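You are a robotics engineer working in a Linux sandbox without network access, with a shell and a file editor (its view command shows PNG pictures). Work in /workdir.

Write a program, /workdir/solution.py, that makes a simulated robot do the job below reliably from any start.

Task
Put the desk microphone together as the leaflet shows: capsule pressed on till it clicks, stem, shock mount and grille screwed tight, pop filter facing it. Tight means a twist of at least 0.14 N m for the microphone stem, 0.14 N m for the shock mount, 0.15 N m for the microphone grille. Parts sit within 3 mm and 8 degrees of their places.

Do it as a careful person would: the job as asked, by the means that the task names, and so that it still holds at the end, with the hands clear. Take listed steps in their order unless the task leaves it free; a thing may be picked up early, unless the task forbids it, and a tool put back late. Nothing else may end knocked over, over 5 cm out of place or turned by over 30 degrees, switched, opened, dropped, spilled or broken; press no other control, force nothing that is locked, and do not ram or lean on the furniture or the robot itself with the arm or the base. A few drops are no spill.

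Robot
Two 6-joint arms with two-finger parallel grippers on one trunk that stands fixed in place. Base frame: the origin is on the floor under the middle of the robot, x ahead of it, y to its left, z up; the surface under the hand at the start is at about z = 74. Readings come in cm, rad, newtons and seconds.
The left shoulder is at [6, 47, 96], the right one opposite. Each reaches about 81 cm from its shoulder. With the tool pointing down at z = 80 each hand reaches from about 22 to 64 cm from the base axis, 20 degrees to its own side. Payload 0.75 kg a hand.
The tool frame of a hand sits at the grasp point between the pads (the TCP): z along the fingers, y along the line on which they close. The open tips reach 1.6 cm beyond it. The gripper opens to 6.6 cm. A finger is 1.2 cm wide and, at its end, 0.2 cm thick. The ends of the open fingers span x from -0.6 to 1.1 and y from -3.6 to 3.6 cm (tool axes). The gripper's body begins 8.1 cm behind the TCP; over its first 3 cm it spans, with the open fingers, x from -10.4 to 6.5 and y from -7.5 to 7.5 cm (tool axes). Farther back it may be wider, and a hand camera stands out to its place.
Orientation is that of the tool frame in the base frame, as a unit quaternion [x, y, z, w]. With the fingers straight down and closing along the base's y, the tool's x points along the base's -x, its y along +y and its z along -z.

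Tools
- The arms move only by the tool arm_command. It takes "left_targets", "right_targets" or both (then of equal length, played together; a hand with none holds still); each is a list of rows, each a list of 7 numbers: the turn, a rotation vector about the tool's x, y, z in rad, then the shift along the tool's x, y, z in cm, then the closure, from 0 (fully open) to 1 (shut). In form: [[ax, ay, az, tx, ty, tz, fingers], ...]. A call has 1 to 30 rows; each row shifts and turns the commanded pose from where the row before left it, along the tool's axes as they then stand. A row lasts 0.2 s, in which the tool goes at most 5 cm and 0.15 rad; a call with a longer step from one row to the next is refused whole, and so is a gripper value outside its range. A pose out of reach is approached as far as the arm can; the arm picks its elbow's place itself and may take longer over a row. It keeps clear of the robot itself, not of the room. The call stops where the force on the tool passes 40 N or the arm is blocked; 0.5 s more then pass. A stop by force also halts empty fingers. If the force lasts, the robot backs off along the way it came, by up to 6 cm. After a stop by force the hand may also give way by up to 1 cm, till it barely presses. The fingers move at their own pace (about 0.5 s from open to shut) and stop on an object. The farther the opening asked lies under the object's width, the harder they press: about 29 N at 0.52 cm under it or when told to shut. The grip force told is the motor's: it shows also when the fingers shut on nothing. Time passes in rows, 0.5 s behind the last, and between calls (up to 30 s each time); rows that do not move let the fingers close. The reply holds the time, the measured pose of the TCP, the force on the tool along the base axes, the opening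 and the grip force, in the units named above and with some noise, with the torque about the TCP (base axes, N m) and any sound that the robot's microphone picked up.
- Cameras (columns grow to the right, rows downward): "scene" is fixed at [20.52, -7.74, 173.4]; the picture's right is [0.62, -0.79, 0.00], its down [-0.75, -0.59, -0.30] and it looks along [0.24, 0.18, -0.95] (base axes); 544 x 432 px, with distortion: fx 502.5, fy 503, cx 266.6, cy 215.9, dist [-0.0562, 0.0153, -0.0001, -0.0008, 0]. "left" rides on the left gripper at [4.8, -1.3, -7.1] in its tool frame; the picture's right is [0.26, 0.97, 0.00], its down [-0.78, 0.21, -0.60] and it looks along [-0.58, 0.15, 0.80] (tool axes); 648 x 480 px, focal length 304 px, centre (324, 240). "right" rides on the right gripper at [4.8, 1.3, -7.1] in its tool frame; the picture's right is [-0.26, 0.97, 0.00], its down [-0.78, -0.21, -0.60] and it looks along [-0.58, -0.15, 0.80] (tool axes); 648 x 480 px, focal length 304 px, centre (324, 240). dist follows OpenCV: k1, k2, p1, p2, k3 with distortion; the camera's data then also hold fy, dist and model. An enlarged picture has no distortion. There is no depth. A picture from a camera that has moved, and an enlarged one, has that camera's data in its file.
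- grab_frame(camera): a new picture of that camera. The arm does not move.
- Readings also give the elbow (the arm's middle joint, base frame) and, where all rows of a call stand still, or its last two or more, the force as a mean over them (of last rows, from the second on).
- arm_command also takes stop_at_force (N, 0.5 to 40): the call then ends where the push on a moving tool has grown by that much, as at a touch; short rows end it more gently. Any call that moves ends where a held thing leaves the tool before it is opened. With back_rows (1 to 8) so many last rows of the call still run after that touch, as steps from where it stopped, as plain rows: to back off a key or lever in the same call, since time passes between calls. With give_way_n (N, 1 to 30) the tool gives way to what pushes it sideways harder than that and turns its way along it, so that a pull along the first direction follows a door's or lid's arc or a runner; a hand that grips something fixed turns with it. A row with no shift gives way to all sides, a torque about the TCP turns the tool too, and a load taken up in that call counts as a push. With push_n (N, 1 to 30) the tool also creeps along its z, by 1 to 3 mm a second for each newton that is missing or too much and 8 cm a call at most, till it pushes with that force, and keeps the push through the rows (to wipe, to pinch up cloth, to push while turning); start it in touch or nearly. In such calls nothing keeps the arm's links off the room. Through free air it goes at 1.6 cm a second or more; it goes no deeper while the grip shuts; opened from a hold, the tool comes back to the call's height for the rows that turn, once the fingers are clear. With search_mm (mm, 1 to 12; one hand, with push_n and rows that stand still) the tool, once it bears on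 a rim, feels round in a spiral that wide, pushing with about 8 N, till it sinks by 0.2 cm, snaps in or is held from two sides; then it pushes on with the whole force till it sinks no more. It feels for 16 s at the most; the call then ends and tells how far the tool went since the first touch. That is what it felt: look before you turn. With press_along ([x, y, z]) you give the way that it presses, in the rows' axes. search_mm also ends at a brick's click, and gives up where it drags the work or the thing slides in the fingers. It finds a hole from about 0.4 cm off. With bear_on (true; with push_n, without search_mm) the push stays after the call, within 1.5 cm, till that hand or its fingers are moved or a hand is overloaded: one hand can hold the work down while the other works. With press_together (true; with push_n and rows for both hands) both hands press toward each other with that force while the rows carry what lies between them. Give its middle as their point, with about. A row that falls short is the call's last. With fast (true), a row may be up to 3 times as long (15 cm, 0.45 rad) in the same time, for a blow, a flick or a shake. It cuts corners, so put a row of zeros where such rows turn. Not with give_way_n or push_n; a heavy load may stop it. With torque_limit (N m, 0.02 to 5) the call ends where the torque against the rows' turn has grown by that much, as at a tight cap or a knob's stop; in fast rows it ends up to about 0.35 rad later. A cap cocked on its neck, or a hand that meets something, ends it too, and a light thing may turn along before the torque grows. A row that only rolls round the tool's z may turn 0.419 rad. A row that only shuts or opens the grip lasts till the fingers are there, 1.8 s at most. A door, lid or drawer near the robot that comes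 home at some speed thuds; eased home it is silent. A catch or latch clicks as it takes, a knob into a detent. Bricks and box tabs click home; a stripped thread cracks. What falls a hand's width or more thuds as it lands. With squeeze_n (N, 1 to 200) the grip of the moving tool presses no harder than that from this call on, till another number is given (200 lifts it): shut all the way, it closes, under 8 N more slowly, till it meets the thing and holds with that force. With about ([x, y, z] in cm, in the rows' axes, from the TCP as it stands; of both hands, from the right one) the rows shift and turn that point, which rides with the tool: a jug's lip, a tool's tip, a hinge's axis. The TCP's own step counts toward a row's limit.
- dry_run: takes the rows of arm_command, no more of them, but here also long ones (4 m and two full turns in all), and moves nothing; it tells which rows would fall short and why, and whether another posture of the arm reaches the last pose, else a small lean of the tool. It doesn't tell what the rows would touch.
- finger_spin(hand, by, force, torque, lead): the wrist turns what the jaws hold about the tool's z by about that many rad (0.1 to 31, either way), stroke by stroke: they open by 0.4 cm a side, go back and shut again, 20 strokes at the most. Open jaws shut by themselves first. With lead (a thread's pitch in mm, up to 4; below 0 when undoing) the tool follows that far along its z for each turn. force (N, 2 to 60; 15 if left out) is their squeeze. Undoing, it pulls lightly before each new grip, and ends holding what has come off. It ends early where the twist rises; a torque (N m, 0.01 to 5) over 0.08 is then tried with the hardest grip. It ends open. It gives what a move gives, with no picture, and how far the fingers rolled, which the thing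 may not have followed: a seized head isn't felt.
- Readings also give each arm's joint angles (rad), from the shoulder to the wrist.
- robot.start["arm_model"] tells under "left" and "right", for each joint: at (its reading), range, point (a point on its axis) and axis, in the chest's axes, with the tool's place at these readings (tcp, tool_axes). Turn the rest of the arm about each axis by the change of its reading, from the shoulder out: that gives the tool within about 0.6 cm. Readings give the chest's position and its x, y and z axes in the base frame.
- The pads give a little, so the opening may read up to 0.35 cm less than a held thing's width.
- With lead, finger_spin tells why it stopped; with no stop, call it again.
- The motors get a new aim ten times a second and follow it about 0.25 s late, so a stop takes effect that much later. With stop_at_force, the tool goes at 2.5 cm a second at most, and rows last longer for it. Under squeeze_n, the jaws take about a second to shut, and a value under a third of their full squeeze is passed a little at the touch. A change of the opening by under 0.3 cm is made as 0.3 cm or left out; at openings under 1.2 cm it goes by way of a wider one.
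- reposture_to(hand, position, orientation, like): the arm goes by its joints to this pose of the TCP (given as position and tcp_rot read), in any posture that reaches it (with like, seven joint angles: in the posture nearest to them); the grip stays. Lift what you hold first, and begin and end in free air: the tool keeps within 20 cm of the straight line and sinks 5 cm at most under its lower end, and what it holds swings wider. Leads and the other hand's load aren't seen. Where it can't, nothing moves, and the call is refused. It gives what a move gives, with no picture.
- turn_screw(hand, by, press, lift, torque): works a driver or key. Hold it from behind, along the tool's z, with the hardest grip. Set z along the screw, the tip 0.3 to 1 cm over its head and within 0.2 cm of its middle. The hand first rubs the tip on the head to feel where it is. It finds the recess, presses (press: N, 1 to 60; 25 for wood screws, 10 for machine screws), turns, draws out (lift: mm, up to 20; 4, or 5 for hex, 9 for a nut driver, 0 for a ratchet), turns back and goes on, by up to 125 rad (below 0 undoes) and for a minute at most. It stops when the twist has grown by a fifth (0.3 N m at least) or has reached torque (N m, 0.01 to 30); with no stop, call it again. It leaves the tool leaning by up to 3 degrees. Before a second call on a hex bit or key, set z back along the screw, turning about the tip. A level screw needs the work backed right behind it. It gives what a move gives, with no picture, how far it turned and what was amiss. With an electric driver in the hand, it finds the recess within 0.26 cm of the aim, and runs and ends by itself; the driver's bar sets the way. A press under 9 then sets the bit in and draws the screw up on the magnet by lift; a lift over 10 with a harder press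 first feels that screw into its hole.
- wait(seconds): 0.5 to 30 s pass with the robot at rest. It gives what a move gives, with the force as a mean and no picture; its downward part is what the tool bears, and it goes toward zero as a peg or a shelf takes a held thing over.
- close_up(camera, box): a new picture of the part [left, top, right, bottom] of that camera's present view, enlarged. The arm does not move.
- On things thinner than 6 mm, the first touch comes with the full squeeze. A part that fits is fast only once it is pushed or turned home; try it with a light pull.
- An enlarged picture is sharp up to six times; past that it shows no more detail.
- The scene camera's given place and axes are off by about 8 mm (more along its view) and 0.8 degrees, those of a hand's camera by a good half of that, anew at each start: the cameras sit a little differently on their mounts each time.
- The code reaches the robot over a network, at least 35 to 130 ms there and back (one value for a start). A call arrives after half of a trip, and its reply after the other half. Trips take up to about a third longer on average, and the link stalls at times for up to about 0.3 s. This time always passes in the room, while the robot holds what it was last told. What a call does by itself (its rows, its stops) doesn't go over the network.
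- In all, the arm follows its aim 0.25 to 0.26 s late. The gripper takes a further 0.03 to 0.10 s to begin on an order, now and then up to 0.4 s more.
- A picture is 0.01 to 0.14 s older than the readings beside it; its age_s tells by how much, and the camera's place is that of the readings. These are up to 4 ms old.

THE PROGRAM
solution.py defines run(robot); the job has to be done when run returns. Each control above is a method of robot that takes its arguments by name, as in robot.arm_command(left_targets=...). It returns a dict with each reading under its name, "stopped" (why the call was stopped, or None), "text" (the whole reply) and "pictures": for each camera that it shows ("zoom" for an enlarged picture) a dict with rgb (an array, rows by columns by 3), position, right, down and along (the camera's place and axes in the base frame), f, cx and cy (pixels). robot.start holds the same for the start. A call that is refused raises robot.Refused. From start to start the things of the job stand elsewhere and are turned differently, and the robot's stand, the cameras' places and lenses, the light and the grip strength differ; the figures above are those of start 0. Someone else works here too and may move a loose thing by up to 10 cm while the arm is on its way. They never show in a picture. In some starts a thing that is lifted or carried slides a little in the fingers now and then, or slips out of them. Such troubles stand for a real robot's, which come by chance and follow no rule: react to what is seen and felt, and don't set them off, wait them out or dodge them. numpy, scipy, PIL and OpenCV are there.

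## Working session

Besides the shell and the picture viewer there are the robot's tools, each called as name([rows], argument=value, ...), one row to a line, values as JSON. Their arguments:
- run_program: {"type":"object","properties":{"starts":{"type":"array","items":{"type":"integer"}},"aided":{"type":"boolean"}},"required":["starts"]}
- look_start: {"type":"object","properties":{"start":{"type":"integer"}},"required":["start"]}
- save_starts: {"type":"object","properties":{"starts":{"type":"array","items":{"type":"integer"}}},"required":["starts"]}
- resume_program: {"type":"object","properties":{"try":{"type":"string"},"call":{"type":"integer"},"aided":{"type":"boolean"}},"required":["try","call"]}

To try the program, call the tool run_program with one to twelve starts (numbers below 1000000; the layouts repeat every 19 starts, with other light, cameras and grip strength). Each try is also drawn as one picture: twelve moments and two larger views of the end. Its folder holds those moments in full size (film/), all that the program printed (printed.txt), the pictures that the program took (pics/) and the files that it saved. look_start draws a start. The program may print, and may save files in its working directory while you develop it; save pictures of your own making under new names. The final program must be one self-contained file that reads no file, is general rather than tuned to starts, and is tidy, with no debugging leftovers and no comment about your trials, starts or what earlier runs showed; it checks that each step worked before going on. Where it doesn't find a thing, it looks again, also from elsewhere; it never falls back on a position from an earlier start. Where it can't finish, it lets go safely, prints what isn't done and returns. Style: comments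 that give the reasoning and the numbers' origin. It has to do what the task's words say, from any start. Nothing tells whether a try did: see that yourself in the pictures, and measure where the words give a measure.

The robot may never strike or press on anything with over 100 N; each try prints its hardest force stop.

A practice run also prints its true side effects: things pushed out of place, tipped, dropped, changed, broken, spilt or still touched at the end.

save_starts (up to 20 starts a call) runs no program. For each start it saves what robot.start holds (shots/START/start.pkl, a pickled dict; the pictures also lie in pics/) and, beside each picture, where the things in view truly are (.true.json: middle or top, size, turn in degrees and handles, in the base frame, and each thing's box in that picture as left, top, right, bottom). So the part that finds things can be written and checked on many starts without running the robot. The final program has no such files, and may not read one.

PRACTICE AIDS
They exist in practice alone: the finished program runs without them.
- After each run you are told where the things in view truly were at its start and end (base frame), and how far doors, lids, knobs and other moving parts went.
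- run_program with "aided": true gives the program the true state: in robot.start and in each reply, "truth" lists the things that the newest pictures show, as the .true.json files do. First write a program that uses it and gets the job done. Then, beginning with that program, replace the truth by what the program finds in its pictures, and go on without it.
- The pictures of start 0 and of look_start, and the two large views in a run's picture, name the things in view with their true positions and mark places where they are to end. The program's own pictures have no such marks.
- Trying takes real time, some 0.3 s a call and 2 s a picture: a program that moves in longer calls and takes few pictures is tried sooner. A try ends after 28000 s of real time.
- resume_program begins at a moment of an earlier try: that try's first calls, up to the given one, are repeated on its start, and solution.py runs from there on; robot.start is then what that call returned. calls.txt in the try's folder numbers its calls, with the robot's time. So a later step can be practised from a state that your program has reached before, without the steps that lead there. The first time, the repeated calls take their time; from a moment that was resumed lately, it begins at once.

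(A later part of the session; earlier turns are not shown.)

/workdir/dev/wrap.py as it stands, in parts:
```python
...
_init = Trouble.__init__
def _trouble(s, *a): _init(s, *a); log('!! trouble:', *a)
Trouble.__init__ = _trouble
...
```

run_program(starts=[19,22,25,26,30,31], aided=true)

```text
start 19: the program ran to its end; ended at 1158 s after 595 calls; force stops 0; side effects: mic capsule is still touched; picture: runs/066_start19/film.png
truly, at the start (base frame, cm): microphone base middle [60.4, 10.2, 75.6], turned -82.0 degrees; microphone body middle [46.9, 16.9, 78.6], turned 103.0 degrees; foam windshield middle [41.1, -3.4, 76.8], turned -8.0 degrees; pop filter post middle [50.5, -8.5, 81.0], turned -59.0 degrees; pop filter middle [54.9, -15.7, 80.2], turned -59.0 degrees; microphone stem middle [42.7, 6.9, 75.2], turned -72.0 degrees; shock mount middle [29.6, 16.3, 76.2], turned -41.0 degrees; microphone capsule middle [48.3, 22.2, 74.9], turned 168.0 degrees; microphone grille middle [59.7, 28.1, 76.2], turned -130.0 degrees; red sign letter middle [42.5, 36.0, 77.6], turned -98.0 degrees; pink sign letter middle [43.0, 45.5, 77.6], turned -75.0 degrees; peg board middle [53.1, -12.7, 75.2], turned -59.0 degrees
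truly, at the end (base frame, cm): microphone base middle [34.2, -3.3, 75.6], turned -81.0 degrees; microphone body middle [46.7, 24.4, 78.6], turned 172.0 degrees; foam windshield middle [43.1, -20.4, 76.8], turned -18.0 degrees; pop filter post middle [50.5, -8.5, 81.0], turned -59.0 degrees; pop filter middle [54.9, -15.7, 80.2], turned -59.0 degrees; microphone stem middle [37.5, 12.4, 76.3], turned -98.0 degrees; shock mount middle [29.6, 16.3, 76.2], turned -41.0 degrees; microphone capsule middle [12.9, 14.0, 84.3], turned -129.0 degrees; microphone grille middle [59.7, 28.1, 76.2], turned -130.0 degrees; peg board middle [53.1, -12.7, 75.2], turned -59.0 degrees; pink sign letter middle [43.0, 45.5, 77.6], turned -75.0 degrees; red sign letter middle [42.5, 36.0, 77.6], turned -98.0 degrees; purple sign letter middle [42.5, 55.0, 77.6], turned -102.0 degrees; orange sign letter middle [43.0, 64.5, 77.6], turned 80.0 degrees; microphone leaflet middle [80.4, 3.0, 87.3], turned -90.0 degrees; sign rail middle [53.0, 55.0, 75.5], turned -90.0 degrees

start 22: the program ran to its end; ended at 991 s after 459 calls; force stops 0; side effects: none; picture: runs/066_start22/film.png
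truly, at the start (base frame, cm): microphone base middle [51.7, -1.0, 75.6], turned 105.0 degrees; microphone body middle [54.5, 12.0, 78.6], turned 58.0 degrees; foam windshield middle [37.8, -22.9, 76.8], turned -97.0 degrees; pop filter post middle [56.9, -15.5, 81.0], turned -73.0 degrees; pop filter middle [59.4, -23.6, 80.2], turned -73.0 degrees; microphone stem middle [32.4, -2.0, 75.2], turned 54.0 degrees; shock mount middle [38.3, 8.6, 76.2], turned -92.0 degrees; microphone capsule middle [29.8, 8.3, 74.9], turned -103.0 degrees; microphone grille middle [34.8, -13.9, 76.2], turned 7.0 degrees; red sign letter middle [42.5, 26.0, 77.6], turned -98.0 degrees; peg board middle [58.4, -20.3, 75.2], turned -73.0 degrees; pink sign letter middle [43.0, 35.5, 77.6], turned -75.0 degrees; wooden grip middle [48.0, -66.0, 77.7], turned -90.0 degrees; green sign letter middle [63.5, 30.0, 77.6], turned 105.0 degrees
truly, at the end (base frame, cm): microphone base middle [39.1, -14.8, 75.6], turned 118.0 degrees; microphone body middle [54.5, 12.0, 78.6], turned 58.0 degrees; foam windshield middle [47.3, -28.8, 76.8], turned -116.0 degrees; pop filter post middle [56.9, -15.5, 81.0], turned -73.0 degrees; pop filter middle [59.4, -23.6, 80.2], turned -73.0 degrees; microphone stem middle [41.1, -12.0, 76.4], turned -52.0 degrees; shock mount middle [38.3, 8.6, 76.2], turned -92.0 degrees; microphone capsule middle [29.8, 8.3, 74.9], turned -103.0 degrees; microphone grille middle [56.4, -34.7, 76.2], turned -21.0 degrees; peg board middle [58.4, -20.3, 75.2], turned -73.0 degrees; microphone leaflet middle [77.8, -8.7, 87.3], turned -89.0 degrees; purple sign letter middle [42.5, 45.0, 77.6], turned -102.0 degrees; orange sign letter middle [43.0, 54.5, 77.6],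 turned 80.0 degrees; pink sign letter middle [43.0, 35.5, 77.6], turned -75.0 degrees; red sign letter middle [42.5, 26.0, 77.6], turned -98.0 degrees; sign rail middle [53.0, 45.0, 75.5], turned -90.0 degrees

start 25: the program ran to its end; ended at 2129 s after 932 calls; force stops 0; side effects: none; picture: runs/066_start25/film.png
truly, at the start (base frame, cm): microphone base middle [59.1, 6.3, 75.6], turned 90.0 degrees; microphone body middle [34.4, 29.4, 78.6], turned 179.0 degrees; foam windshield middle [64.1, -18.4, 76.8], turned 171.0 degrees; pop filter post middle [54.7, -8.7, 81.0], turned -114.0 degrees; pop filter middle [51.2, -16.5, 80.2], turned -114.0 degrees; microphone stem middle [42.3, 4.9, 75.2], turned -173.0 degrees; shock mount middle [58.9, 19.3, 76.2], turned -32.0 degrees; microphone capsule middle [48.7, 25.4, 74.9], turned 28.0 degrees; microphone grille middle [42.6, 19.4, 76.2], turned 179.0 degrees; peg board middle [52.6, -13.3, 75.2], turned -114.0 degrees; red sign letter middle [42.5, 36.0, 77.6], turned -98.0 degrees; pink sign letter middle [43.0, 45.5, 77.6], turned -75.0 degrees
truly, at the end (base frame, cm): microphone base middle [32.4, 0.0, 75.6], turned 100.0 degrees; microphone body middle [34.4, 29.4, 78.6], turned 179.0 degrees; foam windshield middle [46.6, -8.1, 76.8], turned 177.0 degrees; pop filter post middle [53.5, -2.8, 75.5], turned 82.0 degrees; pop filter middle [51.2, -16.5, 80.2], turned -114.0 degrees; microphone stem middle [37.6, -13.4, 76.3], turned 125.0 degrees; shock mount middle [49.4, 10.5, 76.2], turned -44.0 degrees; microphone capsule middle [47.6, 20.9, 74.9], turned 48.0 degrees; microphone grille middle [29.9, 19.6, 76.2], turned -63.0 degrees; peg board middle [52.6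, -13.3, 75.2], turned -114.0 degrees; pink sign letter middle [43.0, 45.5, 77.6], turned -75.0 degrees; red sign letter middle [42.5, 36.0, 77.6], turned -98.0 degrees; purple sign letter middle [42.5, 55.0, 77.6], turned -102.0 degrees; orange sign letter middle [43.0, 64.5, 77.6], turned 80.0 degrees; sign rail middle [53.0, 55.0, 75.5], turned -90.0 degrees; microphone leaflet middle [79.2, 6.3, 87.3], turned -90.0 degrees

start 26: the program ran to its end; ended at 1657 s after 922 calls; force stops 0; side effects: none; picture: runs/066_start26/film.png
truly, at the start (base frame, cm): microphone base middle [52.6, -8.2, 75.6], turned -82.0 degrees; microphone body middle [57.4, 11.8, 78.6], turned -39.0 degrees; foam windshield middle [39.6, -20.7, 76.8], turned 145.0 degrees; pop filter post middle [55.5, -22.4, 81.0], turned -88.0 degrees; pop filter middle [55.7, -30.9, 80.2], turned -88.0 degrees; microphone stem middle [50.4, 11.0, 75.2], turned -110.0 degrees; shock mount middle [38.9, 6.9, 76.2], turned -66.0 degrees; microphone capsule middle [45.9, -33.3, 74.9], turned 72.0 degrees; microphone grille middle [65.7, -25.5, 76.2], turned 90.0 degrees; red sign letter middle [42.5, 21.0, 77.6], turned -98.0 degrees; peg board middle [55.6, -27.4, 75.2], turned -88.0 degrees; pink sign letter middle [43.0, 30.5, 77.6], turned -75.0 degrees; green sign letter middle [63.5, 25.0, 77.6], turned 105.0 degrees; purple sign letter middle [42.5, 40.0, 77.6], turned -102.0 degrees
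truly, at the end (base frame, cm): microphone base middle [36.0, -6.7, 75.6], turned -98.0 degrees; microphone body middle [57.4, 11.8, 78.6], turned -39.0 degrees; foam windshield middle [39.6, -20.7, 76.8], turned 145.0 degrees; pop filter post middle [55.1, -22.6, 81.0], turned -86.0 degrees; pop filter middle [39.6, -10.6, 80.3], turned -96.0 degrees; microphone stem middle [33.4, 3.0, 76.3], turned 14.0 degrees; shock mount middle [43.8, -0.9, 76.4], turned 63.0 degrees; microphone capsule middle [46.7, -34.6, 75.0], turned -129.0 degrees; microphone grille middle [34.9, -31.6, 76.1], turned -134.0 degrees; peg board middle [55.3, -27.5, 75.2], turned -88.0 degrees; orange sign letter middle [43.0, 49.5, 77.6], turned 80.0 degrees; microphone leaflet middle [80.7, -8.1, 87.3], turned -91.0 degrees; purple sign letter middle [42.5, 40.0, 77.6], turned -102.0 degrees; pink sign letter middle [43.0, 30.5, 77.6], turned -75.0 degrees; sign rail middle [53.0, 40.0, 75.5], turned -90.0 degrees; red sign letter middle [42.5, 21.0, 77.6], turned -98.0 degrees

start 30: the program ran to its end; ended at 1201 s after 657 calls; force stops 0; side effects: none; picture: runs/066_start30/film.png
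truly, at the start (base frame, cm): microphone base middle [54.7, -9.8, 75.6], turned 91.0 degrees; microphone body middle [46.2, 2.0, 78.6], turned 11.0 degrees; foam windshield middle [34.0, -18.2, 76.8], turned -131.0 degrees; pop filter post middle [60.1, -23.4, 81.0], turned -76.0 degrees; pop filter middle [62.2, -31.6, 80.2], turned -76.0 degrees; microphone stem middle [52.6, 8.5, 75.2], turned -49.0 degrees; shock mount middle [40.6, 10.5, 76.2], turned -43.0 degrees; microphone capsule middle [38.6, 3.3, 74.9], turned -41.0 degrees; microphone grille middle [39.0, -10.2, 76.2], turned 8.0 degrees; peg board middle [61.4, -28.2, 75.2], turned -76.0 degrees; red sign letter middle [42.5, 21.0, 77.6], turned -98.0 degrees; pink sign letter middle [43.0, 30.5, 77.6], turned -75.0 degrees
truly, at the end (base frame, cm): microphone base middle [41.6, -17.5, 75.6], turned 109.0 degrees; microphone body middle [46.4, -1.0, 78.6], turned 9.0 degrees; foam windshield middle [47.4, -34.7, 76.8], turned -147.0 degrees; pop filter post middle [60.1, -23.4, 81.0], turned -76.0 degrees; pop filter middle [62.2, -31.6, 80.2], turned -76.0 degrees; microphone stem middle [29.3, 6.5, 76.3], turned 58.0 degrees; shock mount middle [38.0, -9.2, 76.2], turned -108.0 degrees; microphone capsule middle [41.1, -12.5, 76.2], turned -64.0 degrees; microphone grille middle [29.3, -5.2, 76.2], turned 17.0 degrees; peg board middle [61.4, -28.2, 75.2], turned -76.0 degrees; orange sign letter middle [43.0, 49.5, 77.6], turned 80.0 degrees; purple sign letter middle [42.5, 40.0, 77.6], turned -102.0 degrees; microphone leaflet middle [81.3, -7.3, 87.3], turned -91.0 degrees; blue sign letter middle [42.5, 59.0, 77.6], turned -80.0 degrees; pink sign letter middle [43.0, 30.5, 77.6], turned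 -75.0 degrees; sign rail middle [53.0, 40.0, 75.5], turned -90.0 degrees

start 31: the program ran to its end; ended at 1052 s after 456 calls; force stops 0; side effects: none; picture: runs/066_start31/film.png
truly, at the start (base frame, cm): microphone base middle [52.4, -1.7, 75.6], turned -13.0 degrees; microphone body middle [54.3, 17.0, 78.6], turned 165.0 degrees; foam windshield middle [36.6, -7.3, 76.8], turned 99.0 degrees; pop filter post middle [56.2, -19.1, 81.0], turned -56.0 degrees; pop filter middle [60.9, -26.2, 80.2], turned -56.0 degrees; microphone stem middle [39.8, 6.0, 75.2], turned -153.0 degrees; shock mount middle [33.0, 15.3, 76.2], turned 11.0 degrees; microphone capsule middle [55.7, 9.4, 74.9], turned 122.0 degrees; microphone grille middle [47.5, -21.5, 76.2], turned 141.0 degrees; red sign letter middle [42.5, 26.0, 77.6], turned -98.0 degrees; peg board middle [58.9, -23.3, 75.2], turned -56.0 degrees; pink sign letter middle [43.0, 35.5, 77.6], turned -75.0 degrees
truly, at the end (base frame, cm): microphone base middle [40.2, -12.1, 75.6], turned -7.0 degrees; microphone body middle [45.3, 13.1, 76.1], turned 75.0 degrees; foam windshield middle [49.8, -35.0, 76.8], turned 64.0 degrees; pop filter post middle [43.4, -21.3, 75.6], turned -167.0 degrees; pop filter middle [60.9, -26.2, 80.2], turned -56.0 degrees; microphone stem middle [32.0, 3.8, 76.3], turned 31.0 degrees; shock mount middle [33.0, 15.3, 76.2], turned 11.0 degrees; microphone capsule middle [55.7, 9.4, 74.9], turned 122.0 degrees; microphone grille middle [47.5, -21.5, 76.2], turned 141.0 degrees; peg board middle [58.9, -23.3, 75.2], turned -56.0 degrees; microphone leaflet middle [79.2, -15.0, 87.3], turned -86.0 degrees; purple sign letter middle [42.5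, 45.0, 77.6], turned -102.0 degrees; orange sign letter middle [43.0, 54.5, 77.6], turned 80.0 degrees; pink sign letter middle [43.0, 35.5, 77.6], turned -75.0 degrees; blue sign letter middle [42.5, 64.0, 77.6], turned -80.0 degrees; red sign letter middle [42.5, 26.0, 77.6], turned -98.0 degrees
```

```bash
cd /workdir; for d in runs/066*; do echo == $d; grep -a "RESULT\|trouble\|stance\|Error\|NOTE" $d/log.txt | grep -av "dropped" | sed 's/  */ /g; s/^ *\([0-9]*\) [0-9]* /\1 /; s/\[ /[/g; s/RESULT //; s/!! trouble: /!/' | cut -c1-120 | awk '{k=$0; sub(/^[0-9]+ /,"",k); if(k==p){n++; next} if(n) print "   x" n+1; n=0; p=k; print}' | head -32; done
```

```text
== runs/066_start19
247 DROP body from [38.64 -0.06 87.46] to ([45.1, 6.2, 76.1], 134.0, 90)
280 stance body 90 [0.8 0.68 -0.11] ([45.1, 6.2, 76.1], 134.0, 90)
282 ok body 1 ([45.1, 6.2, 76.1], 134.0, 90) 7.4
307 DROP capsule from [43.04 5.41 94.21] to ([18.9, 9.4, 74.9], -151.0, 0)
354 stance body 90 [0.77 0.58 -0.12] ([46.2, 5.1, 76.1], 134.0, 90)
361 stance capsule 180 [0.88 0.83 0.1 ] ([18.9, 9.4, 74.9], -151.0, 0)
415 NOTE right hand out of reach, approached as far as the arm can: row 1 (row 1: the arm would meet the robot's body; s
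   x2
425 !the right hand was stopped on its way
483 !the capsule is nowhere to be seen
   x3
595 LOST the capsule is nowhere to be seen
== runs/066_start22
279 DROP stem from [37.6 -15.62 85.96] to ([41.1, -12.0, 76.4], -52.0, 97)
339 !the stem is nowhere to be seen
   x3
459 LOST the stem is nowhere to be seen
== runs/066_start25
192 DROP stem from [37.67 -12.8 86.66] to ([37.6, -13.4, 76.3], 125.0, 0)
223 stance stem 0 [0.14 0.61 0.02] ([37.6, -13.4, 76.3], 125.0, 0)
225 ok stem 1 ([37.6, -13.4, 76.3], 125.0, 0) 0.2
252 DROP capsule from [39.78 7.74 94.1 ] to ([39.9, 6.9, 74.9], -17.0, 0)
284 stance capsule 0 [-0.26 0.71 0.03] ([39.9, 6.9, 74.9], -17.0, 0)
286 ok capsule 1 ([39.9, 6.9, 74.9], -17.0, 0) 3.0
310 DROP mount from [50.13 10.88 85.97] to ([50.2, 9.9, 76.2], -42.0, 0)
342 stance mount 0 [-0.11 0.98 -0.1 ] ([50.2, 9.9, 76.2], -42.0, 0)
344 ok mount 1 ([50.2, 9.9, 76.2], -42.0, 0) 0.1
370 DROP foam from [46.75 -7.14 90.87] to ([46.6, -8.1, 76.8], 177.0, 0)
401 stance foam 0 [0.13 0.89 -0.04] ([46.6, -8.1, 76.8], 177.0, 0)
403 ok foam 1 ([46.6, -8.1, 76.8], 177.0, 0) 0.7
429 DROP grille from [38.4 8.57 92.52] to ([29.9, 19.6, 76.2], -63.0, 180)
461 stance grille 0 [0.27 1.29 0.04] ([29.9, 19.6, 76.2], -63.0, 180)
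463 ok grille 1 ([29.9, 19.6, 76.2], -63.0, 180) 0.5
486 DROP post from [48.68 -5.88 85.82] to ([53.5, -2.8, 75.5], 82.0, 99)
531 stance post 90 [-0.48 0.67 -0.62] ([53.5, -2.8, 75.5], 82.0, 99)
573 !no hand can get at the post
628 !the post is nowhere to be seen
672 stance post 90 [-0.59 0.45 -0.54] ([53.5, -2.8, 75.5], 82.0, 99)
690 NOTE left hand out of reach, approached as far as the arm can: row 1 (row 1: joint 2 at its end (1 is at the shoulde
690 !the fingers don't get to the post
718 !no hand can get at the post
776 stance post 90 [0.19 1.22 -0.53] ([53.5, -2.8, 75.5], 82.0, 99)
777 !no hand can get at the post
832 !the post is nowhere to be seen
876 stance post 90 [-0.52 0.69 -0.53] ([53.5, -2.8, 75.5], 82.0, 99)
877 !no hand can get at the post
932 !the post is nowhere to be seen
932 LOST the post is nowhere to be seen
== runs/066_start26
206 DROP stem from [34.62 2.28 85.91] to ([33.7, 2.7, 76.3], 15.0, 0)
239 stance stem 0 [0.64 -0.37 0.02] ([33.7, 2.7, 76.3], 15.0, 0)
241 ok stem 1 ([33.7, 2.7, 76.3], 15.0, 0) 0.3
268 DROP filter from [40.3 -11.05 90.6 ] to ([39.6, -10.6, 80.3], -96.0, 0)
299 stance filter 0 [1.69 -0.21 -1.26] ([39.6, -10.6, 80.3], -96.0, 0)
301 ok filter 1 ([39.6, -10.6, 80.3], -96.0, 0) 4.2
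327 DROP grille from [60.92 -28.45 81.55] to ([60.8, -26.3, 76.1], 92.0, 90)
359 stance grille 0 [-28.48 23.62 0.09] ([60.8, -26.3, 76.1], 92.0, 90)
361 ok grille 1 ([60.8, -26.3, 76.1], 92.0, 90) 3.7
389 DROP capsule from [45.92 -22.66 91.25] to ([47.5, -20.8, 74.9], 99.0, 0)
420 stance capsule 90 [0.2 -0.63 0.19] ([47.5, -20.8, 74.9], 99.0, 0)
424 !the grille is not where it was expected
456 stance grille 90 [0.23 -0.9 0.04] ([60.8, -26.3, 76.1], 92.0, 90)
490 !the grille has slid in the fingers
528 !the grille is not where it was expected
559 stance grille 90 [2.63 -0.88 -1.23] ([57.4, -27.0, 77.4], 164.0, 180)
574 !the fingers have missed the grille
605 stance grille 180 [1.7 0.3 -1.11] ([57.2, -28.6, 77.4], -174.0, 180)
719 ok capsule 4 ([46.7, -34.6, 75.0], -129.0, 90) 2.6
749 DROP mount from [39.08 -0.75 85.53] to ([43.8, -0.9, 76.4], 63.0, 56)
809 stance mount 54 [0.83 -0.83 0.17] ([43.8, -0.9, 76.4], 63.0, 56)
810 !the capsule is nowhere to be seen
   x3
922 LOST the capsule is nowhere to be seen
== runs/066_start30
288 DROP body from [46.59 -1.09 87.36] to ([46.4, -1.0, 78.6], 9.0, 0)
323 stance body 0 [-0.06 -0.07 0.06] ([46.4, -1.0, 78.6], 9.0, 0)
325 ok body 1 ([46.4, -1.0, 78.6], 9.0, 0) 0.4
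349 DROP mount from [42.23 -11.09 86.25] to ([52.0, -6.4, 76.2], -66.0, 180)
383 stance mount 180 [-0.3 -0.1 -0.06] ([52.0, -6.4, 76.2], -66.0, 180)
419 !the mount is not where it was expected
454 stance mount 0 [-0.12 0.13 -0.02] ([38.0, -9.2, 76.2], -108.0, 0)
456 ok mount 2 ([38.0, -9.2, 76.2], -108.0, 0) 0.1
480 DROP capsule from [40.91 -12.45 94.57] to ([41.1, -12.5, 76.2], -64.0, 0)
539 !the capsule is nowhere to be seen
   x3
657 LOST the capsule is nowhere to be seen
== runs/066_start31
207 DROP body from [53.19 10.77 88.22] to ([45.3, 13.1, 76.1], 75.0, 90)
241 stance body 0 [17.51 -39.17 2.51] ([45.3, 13.1, 76.1], 75.0, 90)
243 ok body 1 ([45.3, 13.1, 76.1], 75.0, 90) 4.6
268 DROP post from [42.69 -17.17 85.83] to ([43.4, -21.3, 75.6], -167.0, 101)
329 !the post is nowhere to be seen
395 stance body 90 [-0.12 0.32 -0.11] ([45.3, 13.1, 76.1], 75.0, 90)
396 !the post is nowhere to be seen
   x2
456 LOST the post is nowhere to be seen
```

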